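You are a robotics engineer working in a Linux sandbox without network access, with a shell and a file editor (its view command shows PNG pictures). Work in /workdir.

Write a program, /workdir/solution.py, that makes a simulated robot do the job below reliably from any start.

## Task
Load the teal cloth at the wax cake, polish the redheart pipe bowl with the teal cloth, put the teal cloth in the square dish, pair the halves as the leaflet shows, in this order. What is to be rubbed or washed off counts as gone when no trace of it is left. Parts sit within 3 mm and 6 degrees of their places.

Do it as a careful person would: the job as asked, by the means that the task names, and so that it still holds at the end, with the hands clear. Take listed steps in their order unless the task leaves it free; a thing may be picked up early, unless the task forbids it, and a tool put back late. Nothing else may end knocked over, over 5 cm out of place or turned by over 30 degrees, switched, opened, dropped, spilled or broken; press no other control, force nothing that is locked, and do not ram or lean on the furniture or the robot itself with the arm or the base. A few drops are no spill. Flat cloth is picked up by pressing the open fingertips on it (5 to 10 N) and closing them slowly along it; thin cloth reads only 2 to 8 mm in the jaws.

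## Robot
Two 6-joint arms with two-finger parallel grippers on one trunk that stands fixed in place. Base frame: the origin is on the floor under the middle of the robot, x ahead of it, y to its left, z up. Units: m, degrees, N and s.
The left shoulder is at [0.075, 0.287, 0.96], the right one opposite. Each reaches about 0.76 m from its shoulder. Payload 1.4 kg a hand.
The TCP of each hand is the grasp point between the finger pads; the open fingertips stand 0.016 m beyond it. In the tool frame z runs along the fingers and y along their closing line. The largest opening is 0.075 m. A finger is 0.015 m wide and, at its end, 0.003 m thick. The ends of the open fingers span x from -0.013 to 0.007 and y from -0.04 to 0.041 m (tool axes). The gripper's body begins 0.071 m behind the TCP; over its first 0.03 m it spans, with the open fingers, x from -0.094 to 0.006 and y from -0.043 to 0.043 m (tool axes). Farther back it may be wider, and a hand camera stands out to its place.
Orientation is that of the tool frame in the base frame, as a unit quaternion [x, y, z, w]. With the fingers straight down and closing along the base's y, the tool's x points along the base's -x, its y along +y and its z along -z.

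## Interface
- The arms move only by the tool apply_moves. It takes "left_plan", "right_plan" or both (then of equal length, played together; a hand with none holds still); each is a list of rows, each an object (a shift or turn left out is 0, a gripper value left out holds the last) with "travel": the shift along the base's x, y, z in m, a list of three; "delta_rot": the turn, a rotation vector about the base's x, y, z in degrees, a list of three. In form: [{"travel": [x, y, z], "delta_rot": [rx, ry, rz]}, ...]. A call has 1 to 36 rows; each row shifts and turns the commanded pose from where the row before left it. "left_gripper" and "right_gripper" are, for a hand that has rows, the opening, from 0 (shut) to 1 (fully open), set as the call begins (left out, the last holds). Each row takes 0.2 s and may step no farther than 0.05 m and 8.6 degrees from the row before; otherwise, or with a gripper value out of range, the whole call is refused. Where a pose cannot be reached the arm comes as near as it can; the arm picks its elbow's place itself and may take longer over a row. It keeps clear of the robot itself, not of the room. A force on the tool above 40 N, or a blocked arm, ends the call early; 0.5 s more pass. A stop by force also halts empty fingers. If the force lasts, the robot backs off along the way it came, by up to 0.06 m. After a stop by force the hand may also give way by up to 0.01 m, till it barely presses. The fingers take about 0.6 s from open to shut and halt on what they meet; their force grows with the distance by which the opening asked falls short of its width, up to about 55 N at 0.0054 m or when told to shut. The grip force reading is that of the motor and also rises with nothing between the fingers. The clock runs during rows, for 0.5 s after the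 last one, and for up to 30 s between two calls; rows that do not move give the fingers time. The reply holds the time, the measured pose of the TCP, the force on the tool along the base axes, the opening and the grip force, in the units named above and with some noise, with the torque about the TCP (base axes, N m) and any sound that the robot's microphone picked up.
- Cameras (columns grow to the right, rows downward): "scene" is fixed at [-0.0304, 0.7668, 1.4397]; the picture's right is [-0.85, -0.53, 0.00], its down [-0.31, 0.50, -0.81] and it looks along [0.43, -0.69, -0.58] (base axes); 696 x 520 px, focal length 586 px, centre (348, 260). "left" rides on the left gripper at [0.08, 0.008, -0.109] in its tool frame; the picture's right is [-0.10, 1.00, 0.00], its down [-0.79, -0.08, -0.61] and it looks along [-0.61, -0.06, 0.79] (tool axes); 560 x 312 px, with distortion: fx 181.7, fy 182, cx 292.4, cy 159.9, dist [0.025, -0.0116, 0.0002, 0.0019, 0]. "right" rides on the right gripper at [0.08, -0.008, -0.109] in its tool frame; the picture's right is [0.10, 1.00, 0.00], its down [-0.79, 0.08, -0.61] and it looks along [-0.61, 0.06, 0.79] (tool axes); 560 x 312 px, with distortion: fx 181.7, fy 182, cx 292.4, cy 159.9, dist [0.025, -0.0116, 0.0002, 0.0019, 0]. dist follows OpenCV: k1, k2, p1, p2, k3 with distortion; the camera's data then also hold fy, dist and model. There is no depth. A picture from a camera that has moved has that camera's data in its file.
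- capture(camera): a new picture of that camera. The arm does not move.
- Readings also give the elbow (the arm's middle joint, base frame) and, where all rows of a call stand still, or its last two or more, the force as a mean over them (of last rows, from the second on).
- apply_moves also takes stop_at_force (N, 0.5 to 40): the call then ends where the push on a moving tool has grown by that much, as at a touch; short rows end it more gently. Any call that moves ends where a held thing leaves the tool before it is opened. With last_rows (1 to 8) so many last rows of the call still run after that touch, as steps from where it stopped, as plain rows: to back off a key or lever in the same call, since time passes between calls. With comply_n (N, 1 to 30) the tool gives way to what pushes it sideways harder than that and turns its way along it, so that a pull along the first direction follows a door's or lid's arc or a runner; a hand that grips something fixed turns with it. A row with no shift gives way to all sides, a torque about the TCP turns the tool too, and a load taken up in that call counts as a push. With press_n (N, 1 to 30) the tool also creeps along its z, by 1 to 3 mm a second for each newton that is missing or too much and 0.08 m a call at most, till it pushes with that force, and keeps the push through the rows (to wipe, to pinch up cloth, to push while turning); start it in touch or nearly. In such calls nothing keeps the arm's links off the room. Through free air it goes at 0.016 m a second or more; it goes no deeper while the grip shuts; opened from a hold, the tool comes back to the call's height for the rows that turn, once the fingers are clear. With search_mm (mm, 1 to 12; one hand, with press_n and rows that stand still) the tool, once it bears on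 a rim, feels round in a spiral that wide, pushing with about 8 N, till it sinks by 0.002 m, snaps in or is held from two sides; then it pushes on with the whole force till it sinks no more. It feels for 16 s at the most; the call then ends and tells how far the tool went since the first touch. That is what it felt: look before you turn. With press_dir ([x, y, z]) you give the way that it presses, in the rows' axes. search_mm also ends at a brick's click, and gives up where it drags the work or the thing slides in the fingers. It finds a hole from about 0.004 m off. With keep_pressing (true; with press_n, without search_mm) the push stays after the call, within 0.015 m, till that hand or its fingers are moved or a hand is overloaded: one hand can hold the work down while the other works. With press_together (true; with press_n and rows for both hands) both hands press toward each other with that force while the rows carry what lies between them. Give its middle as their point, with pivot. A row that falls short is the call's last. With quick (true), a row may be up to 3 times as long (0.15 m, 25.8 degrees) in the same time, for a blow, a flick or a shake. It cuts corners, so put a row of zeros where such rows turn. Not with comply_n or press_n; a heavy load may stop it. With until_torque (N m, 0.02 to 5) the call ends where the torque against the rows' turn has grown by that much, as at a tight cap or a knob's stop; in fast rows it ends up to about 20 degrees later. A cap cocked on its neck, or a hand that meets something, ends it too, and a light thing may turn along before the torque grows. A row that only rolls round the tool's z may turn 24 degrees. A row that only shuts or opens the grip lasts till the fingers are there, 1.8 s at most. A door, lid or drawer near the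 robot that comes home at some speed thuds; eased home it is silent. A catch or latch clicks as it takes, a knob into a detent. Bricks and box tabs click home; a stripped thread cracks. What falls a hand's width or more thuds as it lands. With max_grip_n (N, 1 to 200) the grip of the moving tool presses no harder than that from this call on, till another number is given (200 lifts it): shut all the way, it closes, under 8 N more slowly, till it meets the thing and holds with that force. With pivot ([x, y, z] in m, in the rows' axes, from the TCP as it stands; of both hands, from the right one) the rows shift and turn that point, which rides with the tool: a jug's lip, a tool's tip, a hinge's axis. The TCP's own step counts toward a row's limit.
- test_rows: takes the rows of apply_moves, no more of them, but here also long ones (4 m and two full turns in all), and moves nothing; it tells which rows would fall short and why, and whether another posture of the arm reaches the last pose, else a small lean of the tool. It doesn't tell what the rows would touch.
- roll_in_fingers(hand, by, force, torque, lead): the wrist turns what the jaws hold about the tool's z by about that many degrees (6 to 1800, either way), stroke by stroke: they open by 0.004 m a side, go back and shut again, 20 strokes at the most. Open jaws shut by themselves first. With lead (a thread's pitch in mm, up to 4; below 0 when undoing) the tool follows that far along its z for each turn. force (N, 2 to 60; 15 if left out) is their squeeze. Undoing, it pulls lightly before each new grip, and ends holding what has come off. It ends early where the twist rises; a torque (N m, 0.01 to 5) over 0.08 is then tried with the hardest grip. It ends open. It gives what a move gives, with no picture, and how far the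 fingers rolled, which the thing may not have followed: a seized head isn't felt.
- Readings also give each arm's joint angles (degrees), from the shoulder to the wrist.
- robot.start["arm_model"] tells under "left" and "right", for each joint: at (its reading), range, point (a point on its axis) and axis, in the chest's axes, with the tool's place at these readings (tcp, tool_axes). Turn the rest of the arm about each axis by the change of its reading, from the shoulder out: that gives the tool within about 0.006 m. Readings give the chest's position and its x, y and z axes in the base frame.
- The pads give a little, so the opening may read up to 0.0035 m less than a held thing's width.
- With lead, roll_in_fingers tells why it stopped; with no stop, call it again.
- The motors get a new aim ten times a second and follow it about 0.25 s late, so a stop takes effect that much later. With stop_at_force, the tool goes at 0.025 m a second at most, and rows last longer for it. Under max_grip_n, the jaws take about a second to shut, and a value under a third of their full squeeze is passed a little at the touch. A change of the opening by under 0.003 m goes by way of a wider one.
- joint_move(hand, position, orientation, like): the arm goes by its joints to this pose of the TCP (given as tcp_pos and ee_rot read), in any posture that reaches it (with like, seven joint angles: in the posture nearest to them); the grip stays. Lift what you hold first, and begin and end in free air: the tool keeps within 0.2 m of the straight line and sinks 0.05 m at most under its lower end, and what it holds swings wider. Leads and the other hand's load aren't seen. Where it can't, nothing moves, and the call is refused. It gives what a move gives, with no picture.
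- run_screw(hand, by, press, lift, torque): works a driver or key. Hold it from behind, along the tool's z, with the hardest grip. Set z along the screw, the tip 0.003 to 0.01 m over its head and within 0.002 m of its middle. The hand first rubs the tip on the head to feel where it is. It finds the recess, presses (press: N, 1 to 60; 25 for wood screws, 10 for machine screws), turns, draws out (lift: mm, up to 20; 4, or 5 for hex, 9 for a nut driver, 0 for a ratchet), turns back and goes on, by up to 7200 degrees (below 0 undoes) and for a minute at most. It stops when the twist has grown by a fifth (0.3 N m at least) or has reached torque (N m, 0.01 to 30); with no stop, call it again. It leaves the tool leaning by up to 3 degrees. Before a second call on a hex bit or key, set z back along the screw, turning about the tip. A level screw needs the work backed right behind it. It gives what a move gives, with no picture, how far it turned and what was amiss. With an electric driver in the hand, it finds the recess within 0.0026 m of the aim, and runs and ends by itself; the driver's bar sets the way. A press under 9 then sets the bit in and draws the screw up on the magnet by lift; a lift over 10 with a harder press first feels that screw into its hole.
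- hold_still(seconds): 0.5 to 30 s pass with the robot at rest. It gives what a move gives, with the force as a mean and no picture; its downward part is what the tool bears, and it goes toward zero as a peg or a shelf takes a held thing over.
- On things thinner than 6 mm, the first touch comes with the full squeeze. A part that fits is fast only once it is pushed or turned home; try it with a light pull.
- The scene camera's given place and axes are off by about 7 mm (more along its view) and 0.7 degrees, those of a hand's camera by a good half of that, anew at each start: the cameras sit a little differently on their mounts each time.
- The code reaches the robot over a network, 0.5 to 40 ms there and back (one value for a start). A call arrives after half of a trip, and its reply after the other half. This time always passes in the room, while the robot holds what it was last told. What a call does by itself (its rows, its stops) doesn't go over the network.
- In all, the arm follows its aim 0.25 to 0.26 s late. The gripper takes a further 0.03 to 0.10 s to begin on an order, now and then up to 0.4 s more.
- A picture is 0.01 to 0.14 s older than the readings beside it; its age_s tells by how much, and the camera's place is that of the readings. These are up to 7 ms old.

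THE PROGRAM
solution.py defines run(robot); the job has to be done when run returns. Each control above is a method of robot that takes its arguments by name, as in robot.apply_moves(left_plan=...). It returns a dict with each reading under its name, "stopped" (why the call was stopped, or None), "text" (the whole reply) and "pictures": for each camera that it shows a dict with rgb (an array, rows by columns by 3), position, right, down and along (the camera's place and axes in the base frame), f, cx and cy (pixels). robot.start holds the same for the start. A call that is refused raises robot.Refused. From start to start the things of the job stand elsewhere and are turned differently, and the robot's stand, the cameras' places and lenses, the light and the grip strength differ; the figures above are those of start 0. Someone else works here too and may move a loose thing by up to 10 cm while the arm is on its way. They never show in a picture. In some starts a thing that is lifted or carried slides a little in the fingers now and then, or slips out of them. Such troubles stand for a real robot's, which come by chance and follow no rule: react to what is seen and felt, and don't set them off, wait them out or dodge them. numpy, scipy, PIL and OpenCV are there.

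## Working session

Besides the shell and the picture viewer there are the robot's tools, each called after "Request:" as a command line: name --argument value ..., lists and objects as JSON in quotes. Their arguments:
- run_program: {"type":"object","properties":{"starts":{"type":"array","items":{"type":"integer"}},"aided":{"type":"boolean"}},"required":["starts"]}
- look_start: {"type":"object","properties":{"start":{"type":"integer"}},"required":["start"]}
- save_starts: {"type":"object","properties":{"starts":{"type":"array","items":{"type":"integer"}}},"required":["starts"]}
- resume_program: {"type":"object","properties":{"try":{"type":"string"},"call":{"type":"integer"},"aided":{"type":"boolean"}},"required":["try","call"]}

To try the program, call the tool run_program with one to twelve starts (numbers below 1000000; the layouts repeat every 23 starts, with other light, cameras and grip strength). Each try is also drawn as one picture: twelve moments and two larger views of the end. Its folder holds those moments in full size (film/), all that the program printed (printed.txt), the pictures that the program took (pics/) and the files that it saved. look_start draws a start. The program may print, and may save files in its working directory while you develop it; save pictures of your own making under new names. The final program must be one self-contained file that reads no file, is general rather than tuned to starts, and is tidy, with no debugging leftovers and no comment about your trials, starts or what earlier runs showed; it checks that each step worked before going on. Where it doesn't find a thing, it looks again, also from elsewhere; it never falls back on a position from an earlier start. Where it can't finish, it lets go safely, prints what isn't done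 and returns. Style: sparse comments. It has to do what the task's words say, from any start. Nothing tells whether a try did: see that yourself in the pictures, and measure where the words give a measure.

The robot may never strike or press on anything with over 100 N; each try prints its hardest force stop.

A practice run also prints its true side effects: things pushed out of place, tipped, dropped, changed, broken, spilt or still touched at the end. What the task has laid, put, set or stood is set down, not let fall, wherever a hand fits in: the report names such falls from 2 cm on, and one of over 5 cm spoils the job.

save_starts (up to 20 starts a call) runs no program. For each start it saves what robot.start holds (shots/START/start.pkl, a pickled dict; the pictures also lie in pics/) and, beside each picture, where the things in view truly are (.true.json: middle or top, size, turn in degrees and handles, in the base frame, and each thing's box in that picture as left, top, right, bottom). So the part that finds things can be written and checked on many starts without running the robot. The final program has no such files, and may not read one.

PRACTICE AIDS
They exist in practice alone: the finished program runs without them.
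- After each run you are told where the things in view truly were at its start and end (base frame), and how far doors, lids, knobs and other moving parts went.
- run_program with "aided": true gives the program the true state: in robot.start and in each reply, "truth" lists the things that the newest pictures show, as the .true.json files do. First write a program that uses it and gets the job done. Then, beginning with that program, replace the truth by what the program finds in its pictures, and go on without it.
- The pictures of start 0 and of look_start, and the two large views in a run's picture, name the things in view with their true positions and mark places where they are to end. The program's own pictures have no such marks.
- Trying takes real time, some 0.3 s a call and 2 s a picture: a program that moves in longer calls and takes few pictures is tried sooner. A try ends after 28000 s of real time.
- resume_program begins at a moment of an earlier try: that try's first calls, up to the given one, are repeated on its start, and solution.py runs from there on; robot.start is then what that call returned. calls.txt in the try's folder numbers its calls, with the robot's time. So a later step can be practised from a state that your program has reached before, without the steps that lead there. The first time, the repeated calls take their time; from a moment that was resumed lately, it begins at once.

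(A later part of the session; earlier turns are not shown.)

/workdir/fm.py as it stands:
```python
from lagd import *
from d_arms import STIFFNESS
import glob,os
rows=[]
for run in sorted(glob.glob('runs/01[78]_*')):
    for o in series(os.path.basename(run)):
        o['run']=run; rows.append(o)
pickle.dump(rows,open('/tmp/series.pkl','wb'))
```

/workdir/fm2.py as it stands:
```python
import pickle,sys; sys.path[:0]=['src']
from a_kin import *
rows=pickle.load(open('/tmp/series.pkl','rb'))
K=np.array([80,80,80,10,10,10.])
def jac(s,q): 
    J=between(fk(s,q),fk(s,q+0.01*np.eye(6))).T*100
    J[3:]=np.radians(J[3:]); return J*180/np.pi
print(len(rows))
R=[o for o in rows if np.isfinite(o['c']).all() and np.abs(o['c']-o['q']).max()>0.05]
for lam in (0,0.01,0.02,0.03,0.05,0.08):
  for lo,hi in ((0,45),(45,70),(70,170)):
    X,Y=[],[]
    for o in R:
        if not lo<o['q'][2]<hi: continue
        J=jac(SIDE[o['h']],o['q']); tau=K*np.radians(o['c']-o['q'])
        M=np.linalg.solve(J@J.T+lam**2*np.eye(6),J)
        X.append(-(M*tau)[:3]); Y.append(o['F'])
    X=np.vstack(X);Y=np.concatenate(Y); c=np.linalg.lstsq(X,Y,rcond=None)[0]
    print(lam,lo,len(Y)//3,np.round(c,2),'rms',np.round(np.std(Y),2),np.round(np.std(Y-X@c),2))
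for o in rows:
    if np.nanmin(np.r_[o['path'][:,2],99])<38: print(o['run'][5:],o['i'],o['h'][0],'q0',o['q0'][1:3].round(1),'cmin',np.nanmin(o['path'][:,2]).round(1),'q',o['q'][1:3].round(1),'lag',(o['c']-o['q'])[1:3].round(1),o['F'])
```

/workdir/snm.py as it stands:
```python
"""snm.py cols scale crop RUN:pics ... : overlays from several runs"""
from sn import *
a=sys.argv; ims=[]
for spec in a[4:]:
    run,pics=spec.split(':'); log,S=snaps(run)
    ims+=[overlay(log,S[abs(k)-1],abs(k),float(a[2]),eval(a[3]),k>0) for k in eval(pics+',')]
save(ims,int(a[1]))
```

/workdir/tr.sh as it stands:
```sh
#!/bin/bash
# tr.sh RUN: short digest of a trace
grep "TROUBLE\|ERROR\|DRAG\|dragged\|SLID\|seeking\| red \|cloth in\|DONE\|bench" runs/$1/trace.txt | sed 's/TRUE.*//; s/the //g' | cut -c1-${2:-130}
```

```bash
cd /workdir && sed -i 's/import glob,os/import glob,os,pickle/' fm.py && python3 fm.py && python3 fm2.py | head -90
```

```text
3211
0 0 596 [ 0.8   0.23 -0.01 -0.25 -0.55  0.13] rms 6.45 4.72
0 45 828 [ 0.74  0.31  0.16 -0.33  0.14  0.19] rms 5.97 3.7
0 70 1786 [ 0.34  0.54  0.43 -0.2  -0.61  0.45] rms 4.18 1.94
0.01 0 596 [ 0.8   0.26 -0.01 -0.26 -0.54  0.14] rms 6.45 4.62
0.01 45 828 [ 0.73  0.31  0.16 -0.33  0.14  0.2 ] rms 5.97 3.69
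0.01 70 1786 [ 0.34  0.54  0.44 -0.2  -0.61  0.45] rms 4.18 1.94
0.02 0 596 [ 0.81  0.32 -0.01 -0.27 -0.52  0.15] rms 6.45 4.47
0.02 45 828 [ 0.73  0.33  0.17 -0.31  0.13  0.24] rms 5.97 3.67
0.02 70 1786 [ 0.35  0.55  0.44 -0.2  -0.6   0.46] rms 4.18 1.93
0.03 0 596 [ 0.81  0.4  -0.01 -0.19 -0.49  0.18] rms 6.45 4.38
0.03 45 828 [ 0.73  0.36  0.2  -0.28  0.12  0.29] rms 5.97 3.63
0.03 70 1786 [ 0.36  0.56  0.46 -0.21 -0.59  0.47] rms 4.18 1.93
0.05 0 596 [ 0.8   0.55  0.    0.34 -0.4   0.25] rms 6.45 4.37
0.05 45 828 [ 0.72  0.46  0.26 -0.16  0.11  0.41] rms 5.97 3.57
0.05 70 1786 [ 0.38  0.6   0.5  -0.22 -0.56  0.52] rms 4.18 1.91
0.08 0 596 [ 0.78  0.71  0.09  1.72 -0.22  0.37] rms 6.45 4.53
0.08 45 828 [0.71 0.61 0.43 0.14 0.1  0.6 ] rms 5.97 3.55
0.08 70 1786 [ 0.44  0.67  0.59 -0.26 -0.51  0.62] rms 4.18 1.9
017_start0 61 r q0 [61.4 47.5] cmin 37.6 q [63.6 36.6] lag [0.6 1. ] [-7.8, -4.8, -0.1]
017_start0 63 r q0 [63.6 36.6] cmin 37.6 q [65.7 48.2] lag [1.5 1.1] [1.0, 0.9, 3.0]
017_start0 71 r q0 [63.9 40.3] cmin 36.8 q [66.1 33.6] lag [-0.4  3.2] [-10.2, -7.8, -1.6]
017_start0 72 r q0 [66.1 33.6] cmin 34.6 q [ 24.6 103.2] lag [-1.8  0.8] [7.7, 3.1, -1.3]
017_start1 46 r q0 [37.9 90.7] cmin 27.1 q [70.1 35.7] lag [-2.  -0.1] [15.9, 7.9, -1.1]
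017_start1 48 r q0 [70.1 35.7] cmin 33.6 q [72.9 35.2] lag [ 2.  -1.6] [-12.1, -5.0, 2.2]
017_start1 50 r q0 [72.9 35.2] cmin 33.6 q [72.9 35.2] lag [ 2.3 -1.6] [-5.4, -2.5, 1.6]
017_start1 51 r q0 [72.9 35.2] cmin 33.6 q [73.3 35.2] lag [ 1.9 -1.6] [-13.9, -4.9, 1.6]
017_start1 64 r q0 [69.6 46.2] cmin 25.2 q [77.3 28.6] lag [ 2.4 -3.4] [-9.5, -2.7, 1.1]
017_start1 66 r q0 [77.3 28.6] cmin 25.2 q [77.4 28.4] lag [ 2.3 -3.2] [-8.1, -2.9, 1.9]
017_start1 67 r q0 [77.4 28.4] cmin 25.2 q [77.4 28.4] lag [ 2.3 -3.2] [-10.6, -3.1, 2.1]
017_start1 69 r q0 [77.4 28.4] cmin 25.2 q [77.9 27.3] lag [ 1.8 -2.1] [-12.6, -3.3, 2.6]
017_start1 70 r q0 [77.9 27.3] cmin 25.2 q [78.  27.1] lag [ 1.6 -1.9] [-9.8, -2.0, 2.5]
017_start1 72 r q0 [78.  27.1] cmin 25.2 q [77.9 27.2] lag [ 1.7 -2. ] [-0.8, 1.6, 2.7]
017_start1 73 r q0 [77.9 27.2] cmin 25.2 q [78.1 26.8] lag [ 1.5 -1.6] [-17.4, -7.0, 1.4]
017_start1 75 r q0 [78.1 26.8] cmin 25.2 q [78.1 27. ] lag [ 1.6 -1.7] [-7.4, -2.2, 3.0]
017_start1 76 r q0 [78.1 27. ] cmin 25.2 q [78.1 27. ] lag [ 1.6 -1.8] [-7.4, -1.6, 3.4]
017_start1 78 r q0 [78.1 27. ] cmin 25.2 q [78.7 26. ] lag [ 2.8 -0.7] [-16.7, -6.7, 6.4]
017_start1 80 r q0 [78.7 26. ] cmin 26.5 q [76.6 29.7] lag [-2.5  0.8] [3.3, 2.1, -3.0]
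017_start1 82 r q0 [76.6 29.7] cmin 30.5 q [76.4 30. ] lag [-2.3  0.4] [12.3, 7.1, -1.7]
017_start1 83 r q0 [76.4 30. ] cmin 30.5 q [76.4 30.1] lag [-2.3  0.4] [13.6, 7.9, -2.1]
017_start1 85 r q0 [76.4 30.1] cmin 30.5 q [76.5 29.9] lag [-2.4  0.6] [-4.3, -1.1, -2.7]
017_start1 86 r q0 [76.5 29.9] cmin 30.5 q [76.4 30.1] lag [-2.3  0.4] [13.9, 7.4, -1.6]
017_start1 88 r q0 [76.4 30.1] cmin 30.5 q [75.8 31.5] lag [-1.7 -1. ] [14.3, 8.5, -2.0]
017_start1 89 r q0 [75.8 31.5] cmin 30.5 q [75.8 31.4] lag [-2.6 -0.9] [9.7, 6.8, -3.2]
017_start1 91 r q0 [75.8 31.4] cmin 30.5 q [75.7 31.5] lag [-2.5 -1.1] [13.0, 7.4, -3.4]
017_start1 92 r q0 [75.7 31.5] cmin 30.5 q [75.7 31.5] lag [-2.5 -1. ] [10.7, 6.7, -3.1]
017_start1 94 r q0 [75.7 31.5] cmin 30.5 q [76.1 31.5] lag [ 3.1 -1. ] [-16.6, -6.5, 6.0]
017_start1 96 r q0 [76.1 31.5] cmin 28.4 q [76.9 29.4] lag [ 1.6 -1.1] [-5.8, -0.5, 2.4]
017_start1 98 r q0 [76.9 29.4] cmin 28.4 q [77.  29.4] lag [ 1.6 -1. ] [-10.7, -4.1, 3.7]
017_start1 99 r q0 [77.  29.4] cmin 28.4 q [75.3 32.3] lag [-1.  -3.9] [15.9, 9.4, -2.5]
017_start1 101 r q0 [75.3 32.3] cmin 28.4 q [75.3 32.3] lag [-1.  -3.9] [10.7, 6.3, -2.5]
017_start1 102 r q0 [75.3 32.3] cmin 28.4 q [75.4 32.2] lag [-1.1 -3.8] [-3.6, -0.5, -4.0]
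017_start1 104 r q0 [75.4 32.2] cmin 28.4 q [75.5 31.7] lag [-1.2 -3.3] [-10.8, -4.5, -2.9]
017_start1 105 r q0 [75.5 31.7] cmin 28.4 q [75.6 31.7] lag [ 2.1 -3.4] [-18.4, -6.0, 3.0]
017_start1 107 r q0 [75.6 31.7] cmin 28.4 q [75.6 31.8] lag [ 2.2 -3.4] [-11.9, -3.9, 1.1]
017_start1 108 r q0 [75.6 31.8] cmin 28.4 q [75.7 31.6] lag [ 2.1 -3.2] [-19.9, -8.6, 1.9]
017_start1 110 r q0 [75.7 31.6] cmin 28.4 q [76.9 29.5] lag [ 2.3 -1.1] [-13.8, -5.4, 4.3]
017_start1 112 r q0 [76.9 29.5] cmin 30.0 q [76.4 29.9] lag [-2.4  0.5] [15.3, 6.6, -1.4]
017_start1 114 r q0 [76.4 29.9] cmin 30.4 q [76.4 30. ] lag [-2.4  0.4] [2.8, 3.8, -3.7]
017_start1 115 r q0 [76.4 30. ] cmin 30.4 q [76.5 29.9] lag [-2.4  0.5] [-5.0, -0.3, -3.1]
017_start1 117 r q0 [76.5 29.9] cmin 30.4 q [76.4 30. ] lag [-2.4  0.4] [2.8, 2.5, -2.5]
017_start1 118 r q0 [76.4 30. ] cmin 30.4 q [76.4 30. ] lag [-2.4  0.4] [1.9, 3.8, -2.5]
017_start1 120 r q0 [76.4 30. ] cmin 30.4 q [76.2 30.6] lag [-2.2 -0.3] [12.6, 9.4, -2.3]
017_start1 121 r q0 [76.2 30.6] cmin 30.4 q [76.2 30.6] lag [-2.5 -0.2] [5.5, 4.3, -3.2]
017_start1 123 r q0 [76.2 30.6] cmin 30.4 q [76.2 30.5] lag [-2.6 -0.2] [2.8, 2.8, -3.3]
017_start1 124 r q0 [76.2 30.5] cmin 30.4 q [75.9 31.1] lag [-2.3 -0.7] [10.3, 7.1, -2.7]
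017_start1 126 r q0 [75.9 31.1] cmin 30.4 q [76.3 31.1] lag [ 3.1 -0.7] [-1.5, 1.3, 7.0]
017_start1 128 r q0 [76.3 31.1] cmin 30.6 q [76.2 31.7] lag [-0.2 -1.1] [9.8, 5.0, -1.1]
017_start1 129 r q0 [76.2 31.7] cmin 24.2 q [74.8 28.4] lag [ 3.  -4.2] [0.1, 0.0, 1.5]
017_start1 131 r q0 [74.8 28.4] cmin 24.2 q [71.4 27.6] lag [-1.6 -1.5] [13.1, 6.0, -1.2]
017_start1 132 r q0 [71.4 27.6] cmin 28.2 q [ -9.3 124.1] lag [-1.1  1.1] [6.8, -0.8, 1.9]
017_start1 244 r q0 [69.2 41.5] cmin 35.0 q [68.1 36.9] lag [-2.4 -1.9] [0.3, -0.4, -4.7]
017_start1 246 r q0 [68.1 36.9] cmin 37.5 q [63.9 43.5] lag [-3.1  2.3] [10.8, -0.2, -1.2]
017_start1 345 l q0 [39.1 94.2] cmin 37.5 q [67.1 39.8] lag [1.4 1.3] [-2.0, 0.2, 3.2]
017_start1 354 l q0 [69.9 39.5] cmin 35.2 q [71.3 36.5] lag [ 2.4 -1.3] [-18.7, 7.4, 2.6]
017_start1 356 l q0 [71.3 36.5] cmin 36.4 q [71.2 36.5] lag [-0.3 -0.1] [0.3, 0.0, -0.5]
017_start1 357 l q0 [71.2 36.5] cmin 29.1 q [70.6 31.3] lag [ 2.1 -2.2] [-12.3, 6.2, 0.2]
017_start1 359 l q0 [70.6 31.3] cmin 32.1 q [-12.  125.9] lag [-1.   1.2] [6.5, 0.7, 2.8]
017_start4 189 r q0 [ 17.  140.7] cmin 30.1 q [68.6 35.2] lag [-1.6 -1. ] [14.5, 11.1, -1.3]
017_start4 191 r q0 [68.6 35.2] cmin 25.1 q [74.6 28.9] lag [ 2.  -3.9] [-9.4, -6.5, 0.2]
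017_start4 193 r q0 [74.6 28.9] cmin 25.1 q [70. 30.] lag [ 1.1 -4.9] [-2.5, -3.2, -1.9]
017_start4 194 r q0 [70. 30.] cmin 25.1 q [72.6 28.1] lag [ 2.7 -3. ] [3.2, 1.2, 1.6]
017_start4 196 r q0 [72.6 28.1] cmin 25.1 q [73.3 29.3] lag [ 3.3 -4.2] [-3.1, -3.9, 1.8]
017_start4 197 r q0 [73.3 29.3] cmin 25.1 q [73.5 28.7] lag [ 2.8 -3.6] [2.0, 0.7, 1.8]
017_start4 199 r q0 [73.5 28.7] cmin 25.1 q [75.  27.8] lag [ 1.6 -2.7] [-8.6, -8.4, -0.1]
017_start4 200 r q0 [75.  27.8] cmin 25.1 q [73.  26.8] lag [-0.9 -1.7] [12.1, 9.7, -1.1]
017_start4 202 r q0 [73.  26.8] cmin 25.1 q [74.2 28.1] lag [ 3.1 -3. ] [2.0, 2.4, 3.3]
017_start4 203 r q0 [74.2 28.1] cmin 25.1 q [75.  26.9] lag [ 2.4 -1.8] [7.8, 8.9, 4.0]
017_start4 205 r q0 [75.  26.9] cmin 25.1 q [74.6 28. ] lag [ 4.  -2.9] [-5.7, -4.0, 3.5]
017_start4 207 r q0 [74.6 28. ] cmin 22.5 q [75.7 25.8] lag [ 4.6 -3.3] [-9.3, -4.5, 7.0]Traceback (most recent call last):
  File "/workdir/fm2.py", line 21, in <module>
    if np.nanmin(np.r_[o['path'][:,2],99])<38: print(o['run'][5:],o['i'],o['h'][0],'q0',o['q0'][1:3].round(1),'cmin',np.nanmin(o['path'][:,2]).round(1),'q',o['q'][1:3].round(1),'lag',(o['c']-o['q'])[1:3].round(1),o['F'])
                                               ~~~~~^^^^^^^^^^^^^^^^^^^^^^^^^^^^^^^^^^^^^^^^^^^^^^^^^^^^^^^^^^^^^^^^^^^^^^^^^^^^^^^^^^^^^^^^^^^^^^^^^^^^^^^^^^^^^^^^^^^^^^^^^^^^^^^^^^^^^^^^^^^^^^^^^^^^^^^^^^^^^^^^^^^^^^^^
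BrokenPipeError: [Errno 32] Broken pipe
```

```bash
cd /workdir && for s in 7 12; do echo == $s; ./tr.sh 018_start$s 110 | grep -v "DONE\| red \|bench"; done; grep -n "ebony stem" runs/018_start11/trace.txt | cut -c1-150
```

```text
== 7
145 p42 t282 cloth in dish [-12.8 9.3 3.0] 1.00 
179 p55 t341 SLID [0.9 0.0 2.4 0.1 -0.2 -0.1] 0.33 0.90
221 p73 t407 TROUBLE ebony bowl is not where it was
391 p141 t668 TROUBLE right arm cannot reach that far
== 12
168 p51 t340 cloth in dish [3.2 -0.2 2.9] 1.00 
501 p184 t850 TROUBLE grip on ebony stem is not square
555 p204 t935 DRAG purpleheart stem right [-38.9 -38.9 0.0] [-15.0 -0.0 14.3] [24886.6 85518.8 40427.8 -8.1 -9
558 p205 t947 TROUBLE purpleheart stem is not where it was
584 p215 t991 DRAG purpleheart stem right [-56.6 -56.6 0.0] [-15.0 -0.0 14.3] [24420.1 83921.4 43387.6 -9.0 -8
592 p218 t1015 dragged [5.7 0.6 8.6 1.5 -1.4 -0.3] [9.6 5.1 -3.8]
595 p219 t1019 seeking purpleheart stem [688.6 -52.8 746.8]
598 p220 t1025 DRAG purpleheart stem right [-30.6 -73.9 0.0] [-15.0 0.0 14.3] [22340.8 83210.6 45299.4 -10.5 0
605 p223 t1043 dragged [4.6 1.6 8.7 1.2 -1.1 -0.2] [11.8 5.9 -3.7]
608 p224 t1048 DRAG purpleheart stem right [-30.6 -73.9 0.0] [-15.0 -0.0 14.3] [22333.8 84210.6 43402.1 -9.8 0
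616 p227 t1065 dragged [4.5 2.4 9.0 1.2 -1.1 -0.2] [10.8 5.4 -4.1]
619 p228 t1069 DRAG purpleheart stem right [-30.6 -73.9 0.0] [-15.0 -0.0 14.3] [22341.0 84105.3 43559.5 -9.9 0
627 p231 t1086 dragged [5.5 2.0 8.8 1.1 -1.2 -0.3] [10.8 5.5 -4.5]
630 p232 t1091 DRAG purpleheart stem right [-30.6 -73.9 0.0] [-15.0 -0.0 14.3] [22349.5 83968.5 43814.8 -9.9 0
638 p235 t1108 dragged [5.3 3.4 8.6 1.2 -1.2 -0.5] [11.2 5.4 -4.2]
641 p236 t1112 DRAG purpleheart stem right [-30.6 -73.9 0.0] [-15.0 -0.0 14.3] [22337.9 84099.3 43509.9 -9.7 0
650 p239 t1130 dragged [6.2 3.4 8.8 1.2 -1.5 -0.4] [10.6 6.0 -4.3]
653 p240 t1135 DRAG purpleheart stem right [-30.6 -73.9 0.0] [-15.0 -0.0 14.3] [22313.5 84921.9 41774.3 -8.8 0
661 p243 t1152 dragged [4.6 2.6 8.5 0.9 -1.1 -0.5] [10.9 5.8 -4.6]
664 p244 t1156 TROUBLE purpleheart stem did not get to its place
669 p245 t1168 DRAG purpleheart stem right [-30.6 -73.9 0.0] [-15.0 0.0 14.3] [22226.5 84102.8 43567.4 -9.8 0.
677 p248 t1191 dragged [5.4 0.3 8.9 0.9 -1.2 -0.5] [12.0 6.0 -3.8]
680 p249 t1195 DRAG purpleheart stem right [-30.6 -73.9 0.0] [-14.9 0.0 14.3] [22258.5 84788.0 42108.3 -9.1 0.
689 p252 t1213 dragged [5.9 0.6 9.3 1.0 -1.4 -0.5] [10.3 5.4 -4.4]
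692 p253 t1217 DRAG purpleheart stem right [-30.6 -73.9 0.0] [-15.0 -0.0 14.3] [22214.6 84689.5 42320.0 -9.2 0
700 p256 t1234 dragged [6.2 1.7 8.9 1.1 -1.2 -0.6] [11.2 5.2 -4.1]
703 p257 t1238 DRAG purpleheart stem right [-30.6 -73.9 0.0] [-15.0 -0.0 14.3] [22216.0 84979.1 41686.5 -8.8 0
711 p260 t1255 dragged [5.7 1.9 8.9 1.1 -1.3 -0.7] [11.9 5.1 -4.1]
714 p261 t1259 DRAG purpleheart stem right [-30.6 -73.9 0.0] [-15.0 -0.0 14.3] [22224.0 85135.7 41368.7 -8.7 0
723 p264 t1277 dragged [5.9 1.5 9.0 1.2 -1.1 -0.6] [9.8 5.3 -4.6]
726 p265 t1281 DRAG purpleheart stem right [-30.6 -73.9 0.0] [-15.0 -0.0 14.3] [22189.3 85191.2 41218.9 -8.6 0
735 p268 t1299 dragged [6.5 2.1 8.9 1.3 -1.2 -0.7] [10.7 4.9 -3.2]
738 p269 t1304 DRAG purpleheart stem right [-30.6 -73.9 0.0] [-15.0 0.0 14.3] [22215.3 85053.5 41450.6 -8.6 0.
747 p272 t1322 dragged [5.4 2.1 8.8 1.3 -1.1 -0.4] [10.3 4.7 -4.1]
750 p273 t1326 TROUBLE purpleheart stem did not get to its place
755 p274 t1338 DRAG purpleheart stem right [-30.6 -73.9 0.0] [-15.0 0.0 14.3] [22101.3 84421.0 42861.1 -9.4 0.
764 p277 t1362 dragged [6.2 0.2 9.0 1.3 -1.2 -0.5] [11.5 5.8 -3.3]
767 p278 t1366 DRAG purpleheart stem right [-30.6 -73.9 0.0] [-15.0 -0.0 14.3] [22152.6 85138.6 41319.6 -8.6 0
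779 p281 t1387 dragged [6.1 1.1 8.5 1.1 -1.2 -0.5] [11.3 4.4 -4.2]
782 p282 t1391 DRAG purpleheart stem right [-30.6 -73.9 0.0] [-15.0 -0.0 14.3] [22145.8 84271.9 43175.8 -9.6 0
792 p285 t1410 dragged [6.5 1.0 9.1 1.0 -1.4 -0.5] [10.7 4.7 -5.2]
795 p286 t1414 DRAG purpleheart stem right [-30.6 -73.9 0.0] [-15.0 0.0 14.3] [22143.8 84988.5 41613.0 -8.7 0.
806 p289 t1434 dragged [6.7 0.6 8.9 1.2 -1.5 -0.5] [9.8 5.1 -4.1]
809 p290 t1438 DRAG purpleheart stem right [-30.6 -73.9 0.0] [-15.0 -0.0 14.3] [22088.5 85269.2 41076.5 -8.5 0
819 p293 t1457 dragged [6.8 1.2 9.2 1.2 -1.4 -0.4] [11.0 6.0 -4.9]
822 p294 t1461 DRAG purpleheart stem right [-30.6 -73.9 0.0] [-15.0 -0.0 14.3] [22087.8 85076.7 41481.7 -8.7 0
835 p297 t1483 dragged [6.7 0.8 9.0 1.2 -1.4 -0.4] [11.5 5.8 -4.2]
838 p298 t1488 DRAG purpleheart stem right [-30.6 -73.9 0.0] [-15.0 -0.0 14.3] [22088.2 85243.2 41106.7 -8.5 0
848 p301 t1506 dragged [5.7 0.9 8.5 1.0 -1.4 -0.4] [10.8 5.4 -4.7]
851 p302 t1511 TROUBLE purpleheart stem did not get to its place
856 p303 t1523 DRAG purpleheart stem right [-56.6 -56.6 0.0] [-15.0 -0.0 14.3] [21971.6 84842.4 42021.1 -9.1 0
866 p306 t1547 dragged [8.7 -0.3 8.7 1.1 -1.7 -0.5] [10.3 5.7 -4.5]
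869 p307 t1551 DRAG purpleheart stem right [-30.6 -73.9 0.0] [-15.0 0.0 14.3] [22043.4 83750.8 42165.3 -3.1 0.
878 p310 t1570 dragged [8.7 -0.1 9.7 1.1 -1.9 -0.4] [11.3 4.9 -3.7]
881 p311 t1574 DRAG purpleheart stem right [-30.6 -73.9 0.0] [-8.0 -0.0 16.2] [23677.5 80476.1 46103.0 -3.6 -7
889 p314 t1591 dragged [8.5 -1.7 10.0 1.0 -1.8 -0.7] [10.9 5.9 -4.7]
892 p315 t1595 DRAG purpleheart stem right [-56.6 -56.6 0.0] [-15.0 -0.0 14.3] [25749.1 76246.5 49852.1 -3.1 3
901 p318 t1616 dragged [7.9 -1.1 7.6 0.5 -2.3 -1.1] [9.0 6.6 -3.5]
904 p319 t1620 DRAG purpleheart stem right [-30.6 -73.9 0.0] [-8.0 -0.0 16.2] [24768.8 77836.5 45386.0 -0.7 4.
916 p322 t1643 dragged [9.5 -0.7 9.1 0.4 -2.4 -0.8] [11.1 5.7 -3.6]
965 p334 t1708 SLID [0.9 0.0 -0.0 0.1 8.9 0.0] 0.13 0.55
182:437 p149 t741 LEG ebony stem right True 14.02 tilt 52.00 gap 52.00 [653.5 -49.0] 0.60
186:446 p152 t760 TROUBLE the grip on the ebony stem is not square
236:577 p201 t935 LEG ebony stem right True 17.56 tilt 52.00 gap 52.00 [653.5 -49.0] 0.60
259:654 p229 t1015 TROUBLE the ebony stem does not go into its place
263:667 p234 t1037 LEG ebony stem right True 11.66 tilt 52.00 gap 52.00 [653.5 -49.0] 0.60
283:722 p257 t1100 TROUBLE the ebony stem does not go into its place
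286:733 p261 t1120 LEG ebony stem right True 11.44 tilt 52.00 gap 52.00 [653.5 -49.0] 0.60
309:806 p289 t1197 TROUBLE the ebony stem does not go into its place
312:818 p293 t1219 LEG ebony stem right True 11.37 tilt 52.00 gap 52.00 [653.5 -49.0] 0.60
333:880 p318 t1287 TROUBLE the ebony stem does not go into its place
336:891 p322 t1307 LEG ebony stem right True 11.62 tilt 52.00 gap 52.00 [653.5 -49.0] 0.60
353:940 p341 t1367 TROUBLE the ebony stem does not go into its place
356:951 p345 t1387 LEG ebony stem right True 11.60 tilt 52.00 gap 52.00 [653.5 -49.0] 0.60
366:981 p356 t1426 examine ebony stem [3.3 -0.1 -0.1 -0.0 0.2 -0.4] 0.68 0.68 TRUE [0.0, -63.0, 43.0] 0.0 0
367:981 p356 t1426 DONE ebony stem TRUE [0.0, -63.0, 43.0] 0.0 0
370:983 p357 t1429 examine ebony stem [1.7 -0.5 -0.0 0.0 0.2 0.6] 0.62 0.62 TRUE [0.0, -63.0, 43.0] 0.0 0
```

```bash
cd /workdir && grep "DRAG" runs/018_start12/trace.txt | sed 's/DRAG purpleheart stem right//; s/\] \[[0-9. -]*\] TRUE/] TRUE/' | cut -c1-150 | head -30; sed -n 236,262p runs/018_start11/trace.txt | cut -c1-150; python3 sn.py 018_start12 "[215,216,217,218,219,222,223,224]" 4 0.9 >/dev/null
```

```text
555 p204 t935  [-38.9 -38.9 0.0] [-15.0 -0.0 14.3] TRUE [102.0, -144.0, 5.0] -2.0 15
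584 p215 t991  [-56.6 -56.6 0.0] [-15.0 -0.0 14.3] TRUE [102.0, -144.0, 5.0] -2.0 15
598 p220 t1025  [-30.6 -73.9 0.0] [-15.0 0.0 14.3] TRUE [96.0, -144.0, 5.0] 4.0 15
608 p224 t1048  [-30.6 -73.9 0.0] [-15.0 -0.0 14.3] TRUE [96.0, -144.0, 5.0] 4.0 15
619 p228 t1069  [-30.6 -73.9 0.0] [-15.0 -0.0 14.3] TRUE [96.0, -144.0, 5.0] 4.0 15
630 p232 t1091  [-30.6 -73.9 0.0] [-15.0 -0.0 14.3] TRUE [96.0, -145.0, 5.0] 4.0 15
641 p236 t1112  [-30.6 -73.9 0.0] [-15.0 -0.0 14.3] TRUE [96.0, -145.0, 5.0] 4.0 15
653 p240 t1135  [-30.6 -73.9 0.0] [-15.0 -0.0 14.3] TRUE [97.0, -145.0, 5.0] 4.0 15
669 p245 t1168  [-30.6 -73.9 0.0] [-15.0 0.0 14.3] TRUE [97.0, -145.0, 5.0] 4.0 15
680 p249 t1195  [-30.6 -73.9 0.0] [-14.9 0.0 14.3] TRUE [97.0, -145.0, 5.0] 4.0 15
692 p253 t1217  [-30.6 -73.9 0.0] [-15.0 -0.0 14.3] TRUE [97.0, -145.0, 5.0] 4.0 15
703 p257 t1238  [-30.6 -73.9 0.0] [-15.0 -0.0 14.3] TRUE [97.0, -145.0, 5.0] 4.0 15
714 p261 t1259  [-30.6 -73.9 0.0] [-15.0 -0.0 14.3] TRUE [98.0, -145.0, 5.0] 4.0 15
726 p265 t1281  [-30.6 -73.9 0.0] [-15.0 -0.0 14.3] TRUE [98.0, -145.0, 5.0] 4.0 15
738 p269 t1304  [-30.6 -73.9 0.0] [-15.0 0.0 14.3] TRUE [98.0, -145.0, 5.0] 4.0 15
755 p274 t1338  [-30.6 -73.9 0.0] [-15.0 0.0 14.3] TRUE [98.0, -145.0, 5.0] 4.0 15
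767 p278 t1366  [-30.6 -73.9 0.0] [-15.0 -0.0 14.3] TRUE [98.0, -145.0, 5.0] 4.0 15
782 p282 t1391  [-30.6 -73.9 0.0] [-15.0 -0.0 14.3] TRUE [99.0, -146.0, 5.0] 4.0 15
795 p286 t1414  [-30.6 -73.9 0.0] [-15.0 0.0 14.3] TRUE [99.0, -146.0, 5.0] 4.0 15
809 p290 t1438  [-30.6 -73.9 0.0] [-15.0 -0.0 14.3] TRUE [99.0, -146.0, 5.0] 4.0 15
822 p294 t1461  [-30.6 -73.9 0.0] [-15.0 -0.0 14.3] TRUE [99.0, -146.0, 5.0] 4.0 15
838 p298 t1488  [-30.6 -73.9 0.0] [-15.0 -0.0 14.3] TRUE [99.0, -146.0, 5.0] 4.0 15
856 p303 t1523  [-56.6 -56.6 0.0] [-15.0 -0.0 14.3] TRUE [99.0, -146.0, 5.0] 4.0 15
869 p307 t1551  [-30.6 -73.9 0.0] [-15.0 0.0 14.3] TRUE [93.0, -146.0, 5.0] 10.0 15
881 p311 t1574  [-30.6 -73.9 0.0] [-8.0 -0.0 16.2] TRUE [85.0, -154.0, 5.0] 17.0 15
892 p315 t1595  [-56.6 -56.6 0.0] [-15.0 -0.0 14.3] TRUE [75.0, -165.0, 5.0] 19.0 15
904 p319 t1620  [-30.6 -73.9 0.0] [-8.0 -0.0 16.2] TRUE [69.0, -169.0, 5.0] 19.0 15
577 p201 t935 LEG ebony stem right True 17.56 tilt 52.00 gap 52.00 [653.5 -49.0] 0.60
582 p203 t946 reach 0.03 True 0.95 [-1.1 0.4 1.2 -0.5 -0.2 0.0]
584 p204 t949 reach 0.00 True 0.77 [-0.9 0.8 3.4 -0.7 0.1 -0.3]
590 p204 t956 shut 25.20
591 p205 t956 in hand [-4.1 -0.6 -1.5 -0.0 -0.8 -0.0]
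596 p207 t965 over [-3.7 2.1 -0.3 0.2 0.2 0.2] 0.82
599 p208 t967 over [4.5 0.2 6.0 0.2 -1.8 -0.3] 0.82
602 p209 t969 over [3.2 1.0 2.9 0.6 -1.3 0.2] 0.82
605 p210 t971 over [2.3 1.6 2.0 0.5 -1.1 0.1] 0.82
610 p212 t975 down [-6.1 4.0 4.7 0.7 -0.9 0.2] 4.17 [-0.9 -1.0 3.0]
612 p213 t978 pushed [0.5 2.8 0.7 0.5 -0.5 0.7] 0.37 [-16.9 -6.8 1.0]
617 p215 t984 over [-3.5 0.2 0.5 0.1 -0.1 0.2] 0.82
620 p216 t986 over [4.6 3.5 7.6 0.9 -2.4 0.2] 0.82
623 p217 t988 over [1.6 2.8 4.7 0.9 -1.4 0.3] 0.82
626 p218 t990 over [1.8 0.6 4.6 0.2 -1.4 0.2] 0.82
631 p220 t994 down [-5.6 2.5 8.4 1.0 -1.2 0.3] 7.64 [-0.9 -0.6 2.8]
633 p221 t996 pushed [0.6 2.5 0.7 0.4 -0.5 0.3] 0.36 [-15.9 -6.2 2.5]
638 p223 t1002 over [-2.7 1.7 2.6 0.3 -0.1 0.5] 0.82
641 p224 t1005 over [0.4 0.3 4.8 0.5 -0.9 -0.1] 0.82
644 p225 t1007 over [0.9 0.6 3.7 0.6 -1.0 0.1] 0.82
647 p226 t1009 over [1.0 0.4 3.4 0.6 -0.9 0.1] 0.82
652 p228 t1013 down [-6.6 2.6 0.9 1.2 -0.0 0.5] 0.65 [-10.3 -5.0 1.9]
654 p229 t1015 pushed [0.7 1.9 0.5 0.4 -0.1 0.2] 0.38 [-16.3 -5.5 2.5]
654 p229 t1015 TROUBLE the ebony stem does not go into its place
659 p231 t1026 down [-3.5 0.4 2.1 0.6 0.7 0.0] 1.65
661 p232 t1027 down [-0.1 -0.7 1.4 0.5 0.4 0.0] 1.13
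667 p234 t1037 examine ebony bowl [-0.3 -0.1 -0.1 -0.1 -0.0 0.5] 0.69 0.69 TRUE [0.0, -63.0, 27.0] 0.0 0
```

View /workdir/v/a.jpg

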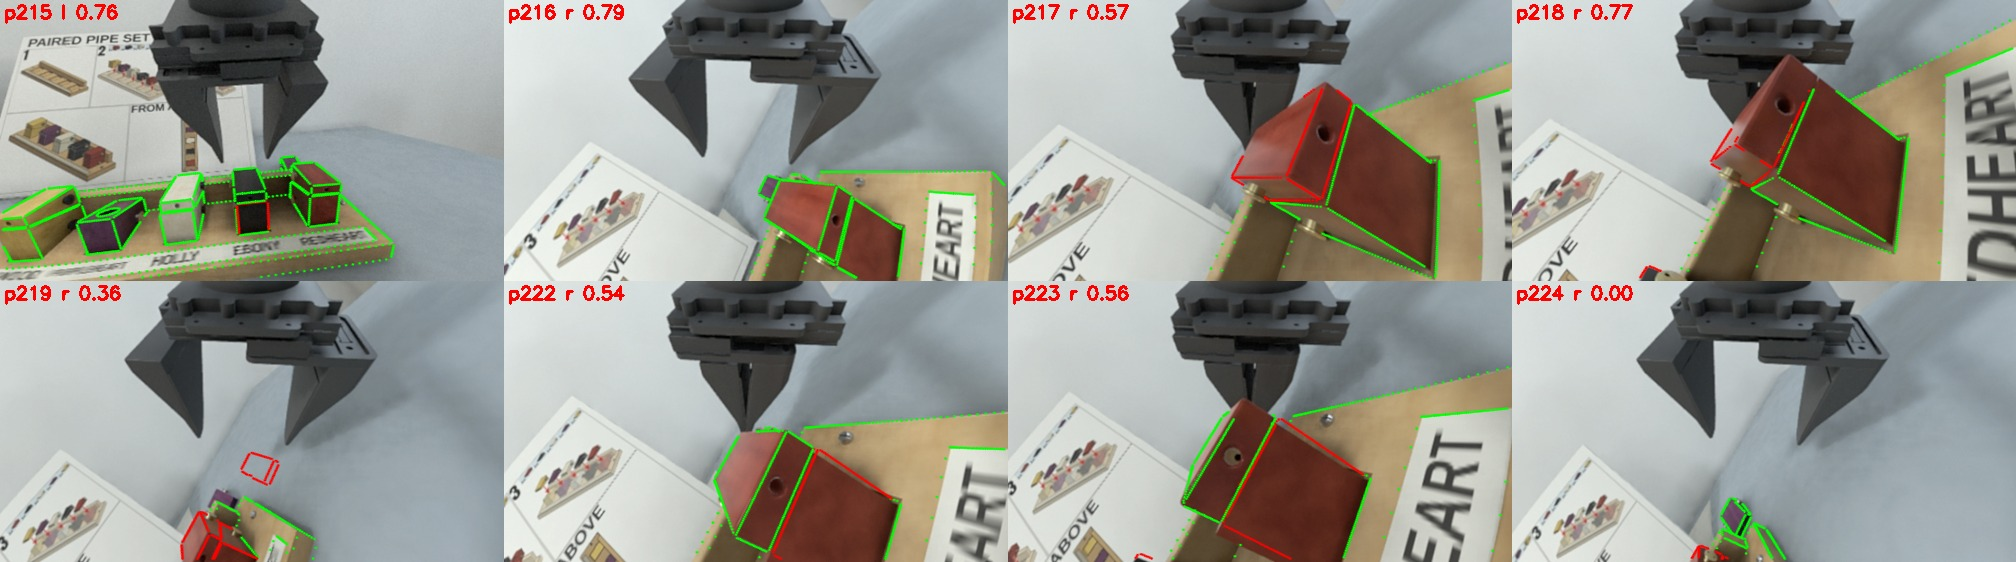

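```bash
cd /workdir && for r in 018_start11 018_start12 018_start19; do grep -B5 "not square\|did not get round" runs/$r/trace.txt | grep -v "DONE\|examine\|^--" | cut -c1-135; done; python3 lagd.py 018_start11 592 613 | cut -c1-150
```

```text
372 p126 t638 LEG boxwood stem left True 10.00 tilt 45.00 gap 52.00 [651.4 136.7] 0.60
377 p128 t647 reach 0.03 True 0.93 [-3.9 2.5 -0.5 0.6 0.5 0.7]
381 p129 t651 reach 0.00 True 0.91 [-1.4 -0.8 1.1 0.5 0.2 -0.8]
382 p129 t654 shut 32.90
382 p129 t654 TROUBLE the grip on the boxwood stem is not square
437 p149 t741 LEG ebony stem right True 14.02 tilt 52.00 gap 52.00 [653.5 -49.0] 0.60
442 p151 t754 reach 0.03 True 0.94 [-3.4 0.6 -2.3 -0.3 0.3 -0.2]
445 p152 t756 reach 0.00 True 0.77 [-1.4 -0.1 1.6 -0.3 -0.1 -0.2]
446 p152 t760 shut 32.90
446 p152 t760 TROUBLE the grip on the ebony stem is not square
489 p180 t824 down [-3.5 -4.0 1.4 -0.5 0.5 -0.3] 1.10
492 p181 t828 LEG ebony stem left True 10.00 tilt 48.00 gap 52.00 [642.9 86.3] -0.08
498 p183 t843 reach 0.03 True 0.95 [-0.0 -0.5 -0.9 -0.3 0.3 -0.1]
500 p184 t846 reach 0.00 True 0.78 [-0.5 -0.3 -0.9 -0.1 0.4 -0.2]
501 p184 t850 shut 33.00
501 p184 t850 TROUBLE the grip on the ebony stem is not square
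222 p67 t423 down [0.7 1.1 4.2 0.1 -0.1 0.1] 4.15
224 p68 t425 down [1.3 1.6 5.4 0.2 -0.3 0.1] 5.22
229 p70 t430 LEG ebony bowl right True 12.69 tilt 45.00 gap 52.00 [595.6 54.9] -0.04
235 p72 t446 reach 0.03 True 0.87 [2.7 2.6 -3.7 -0.8 -1.9 0.5]
242 p73 t453 reach 0.00 True 0.98 [6.4 0.9 -2.3 -0.2 -2.2 -1.5]
247 p73 t458 TROUBLE the fingers did not get round the ebony bowl
676 p225 t1062 LEG ebony stem right True 10.33 tilt 51.00 gap 52.00 [595.7 54.6] 0.11
682 p227 t1076 reach 0.03 True 0.97 [-7.0 -4.2 -2.6 -1.1 1.4 -0.2]
687 p228 t1081 reach 0.00 True 0.76 [-0.2 -1.9 -0.8 -0.4 -0.3 0.1]
688 p228 t1084 shut 33.10
688 p228 t1084 TROUBLE the grip on the ebony stem is not square
690 p228 t1088 LEG ebony stem right True 15.55 tilt 42.00 gap 52.00 [595.7 54.6] 0.11
694 p230 t1093 reach 0.03 True 0.97 [-3.9 -5.6 -2.9 -0.7 1.0 -0.1]
699 p231 t1099 reach 0.00 True 0.95 [1.4 -3.7 -0.6 -0.6 0.0 -0.3]
701 p231 t1103 shut 33.10
701 p231 t1103 TROUBLE the grip on the ebony stem is not square
706 p232 t1115 LEG ebony stem right True 17.00 tilt 50.00 gap 52.00 [595.7 54.6] 0.11
711 p234 t1128 reach 0.03 True 0.95 [-4.4 -3.1 -2.0 -0.5 0.7 0.1]
718 p235 t1135 reach 0.00 True 0.78 [0.4 -3.0 0.2 -0.7 0.0 -1.0]
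720 p235 t1139 shut 33.10
720 p235 t1139 TROUBLE the grip on the ebony stem is not square
592 r 8 dc  -0.00  -9.44  -3.38  11.38   0.00   0.00 | dq   0.06  -9.33  -1.32  11.00  -0.23  -0.01 | lag   0.43  -2.31  -1.89   1.89  -1.02   0.62
593 r 19 dc  28.24  28.68 -53.13  46.31 -16.36 -24.04 | dq  28.18  23.98 -54.18  48.43 -16.18 -22.47 | lag   0.49   2.40  -0.83  -0.23  -1.20  -0.94
595 r 5 dc  -1.29   1.80  -2.18  -1.87   2.39  -0.81 | dq  -0.30   2.13  -0.78  -1.60   0.69  -1.04 | lag  -0.50   2.08  -2.23  -0.50   0.50  -0.71
597 r 2 dc  -0.17   0.23   0.00  -0.78  -2.19   1.83 | dq  -0.19  -0.15   0.32  -1.30  -0.40   0.12 | lag  -0.48   2.46  -2.56   0.02  -1.30   1.00
598 r 2 dc  -0.00   0.03  -0.00   0.00  -0.68   0.25 | dq  -0.03  -0.07   0.16  -0.92  -0.78   0.39 | lag  -0.45   2.55  -2.71   0.95  -1.20   0.86
600 r 2 dc  -0.00  -0.15  -0.00   2.34   2.82   0.00 | dq  -0.02  -0.09   0.49  -0.01   1.10   0.21 | lag  -0.43   2.49  -3.20   3.30   0.52   0.65
601 r 2 dc   0.00   0.00  -0.00  -0.31  -2.14  -1.98 | dq  -0.08   0.05  -0.06   0.02  -0.24  -0.30 | lag  -0.36   2.44  -3.14   2.97  -1.38  -1.03
603 r 2 dc   1.42   0.00   0.00   0.07   0.02   0.08 | dq   0.37   0.07  -0.11   0.21  -0.06  -0.19 | lag   0.69   2.37  -3.03   2.82  -1.30  -0.76
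604 r 2 dc  -0.00   0.00  -0.00   0.05  -0.00   1.69 | dq   0.10  -0.10   0.19  -0.02  -0.02   0.16 | lag   0.59   2.47  -3.22   2.90  -1.28   0.77
606 r 2 dc   0.00   0.00   0.00  -0.07   0.00   0.00 | dq   0.01   0.11  -0.20   0.10   0.00   0.02 | lag   0.58   2.37  -3.03   2.73  -1.29   0.75
607 r 2 dc  -0.00   0.00  -0.00   0.07   0.00   0.00 | dq   0.03   0.01   0.00   0.00  -0.02  -0.00 | lag   0.55   2.36  -3.03   2.80  -1.27   0.75
609 r 6 dc  -0.00   0.55   0.00  -0.00   2.45  -1.99 | dq   0.16  -0.09   0.41  -0.19   0.40  -0.51 | lag   0.39   3.00  -3.44   2.99   0.78  -0.73
611 r 8 dc  -1.82   6.60 -12.06   5.92   0.02   2.32 | dq  -0.85   3.79  -6.40   2.80   0.60   0.92 | lag  -0.58   5.80  -9.09   6.11   0.19   0.66
613 r 6 dc   1.59  -9.44   0.96   2.73  -1.89   0.01 | dq   0.48  -4.17  -0.80   4.58  -0.40   0.06 | lag   0.54   0.53  -7.33   4.25  -1.30   0.61
```

```bash
cd /workdir && python3 snm.py 4 2.4 "(200,100,400,290)" 018_start19:228,231,235 018_start11:129,152,204,205 018_start12:184 >/dev/null; grep -A12 "^720 " runs/018_start19/trace.txt | cut -c1-130; cat ht.py
```

```text
720 p235 t1139 shut 33.10
720 p235 t1139 TROUBLE the grip on the ebony stem is not square
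725 p236 t1152 examine ebony bowl [0.2 0.2 0.1 -0.0 0.1 0.2] 0.75 0.75 TRUE [0.0, -62.0, 27.0] 0.0 0
725 p236 t1152 LEG ebony stem right False 20.00 tilt 12.00 gap 52.00 [470.0 30.0] 45.00
730 p238 t1164 reach 0.03 True 0.86 [-0.6 -1.6 -2.7 -0.8 1.0 0.6]
732 p239 t1166 reach 0.00 True 0.89 [-5.9 -3.6 -6.3 -0.6 1.7 -0.2]
736 p239 t1172 shut 25.10
737 p240 t1172 in hand [-0.7 -0.1 -1.2 0.4 0.3 0.2]
742 p242 t1182 down [-2.6 -0.1 6.1 0.5 0.2 -0.2] 5.89
744 p243 t1184 down [-7.2 0.7 -2.5 0.5 0.6 -0.3] -2.89
747 p244 t1188 LEG ebony stem right True 10.01 tilt 52.00 gap 52.00 [595.7 54.6] 0.11
752 p246 t1198 reach 0.03 True 0.83 [-2.0 -2.0 -0.7 -0.9 -0.1 -0.9]
754 p247 t1201 reach 0.00 True 0.79 [2.8 2.4 1.7 -0.5 -0.6 0.2]
756 p247 t1206 shut 25.10
"""ht.py RUN first last: held-part estimate against truth (rack frame)"""
from sn import *
log,S=snaps(sys.argv[1]); c=np.array([t for t in log[0][2]['truth'] if t['name']=='teal cloth'][0]['centre'])
for k in range(int(sys.argv[2]),int(sys.argv[3])+1):
    s=S[k-1]
    if not s['held']: continue
    n,T,m=s['held']; t=[t for t in log[s['call']][2]['truth'] if t['name']==tname(n)]
    sh=SHAPES[n.split()[1]]; E=inv(s['rack'])@T; mid=apply(E,(-.0014*('stem' in n),0,.0174 if 'bowl' in n else .0134))
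    print(k,s['call'],n[:3],'est',mid*1e3,rotvec(E),f'{m:.2f} {s["score"]:.2f}','true',t and ((np.array(t[0]['centre'])-c-(.130,.108,-.002))*1e3,{a:b for a,b in t[0].items() if a not in('name','centre','box','size','pixels')}))
```

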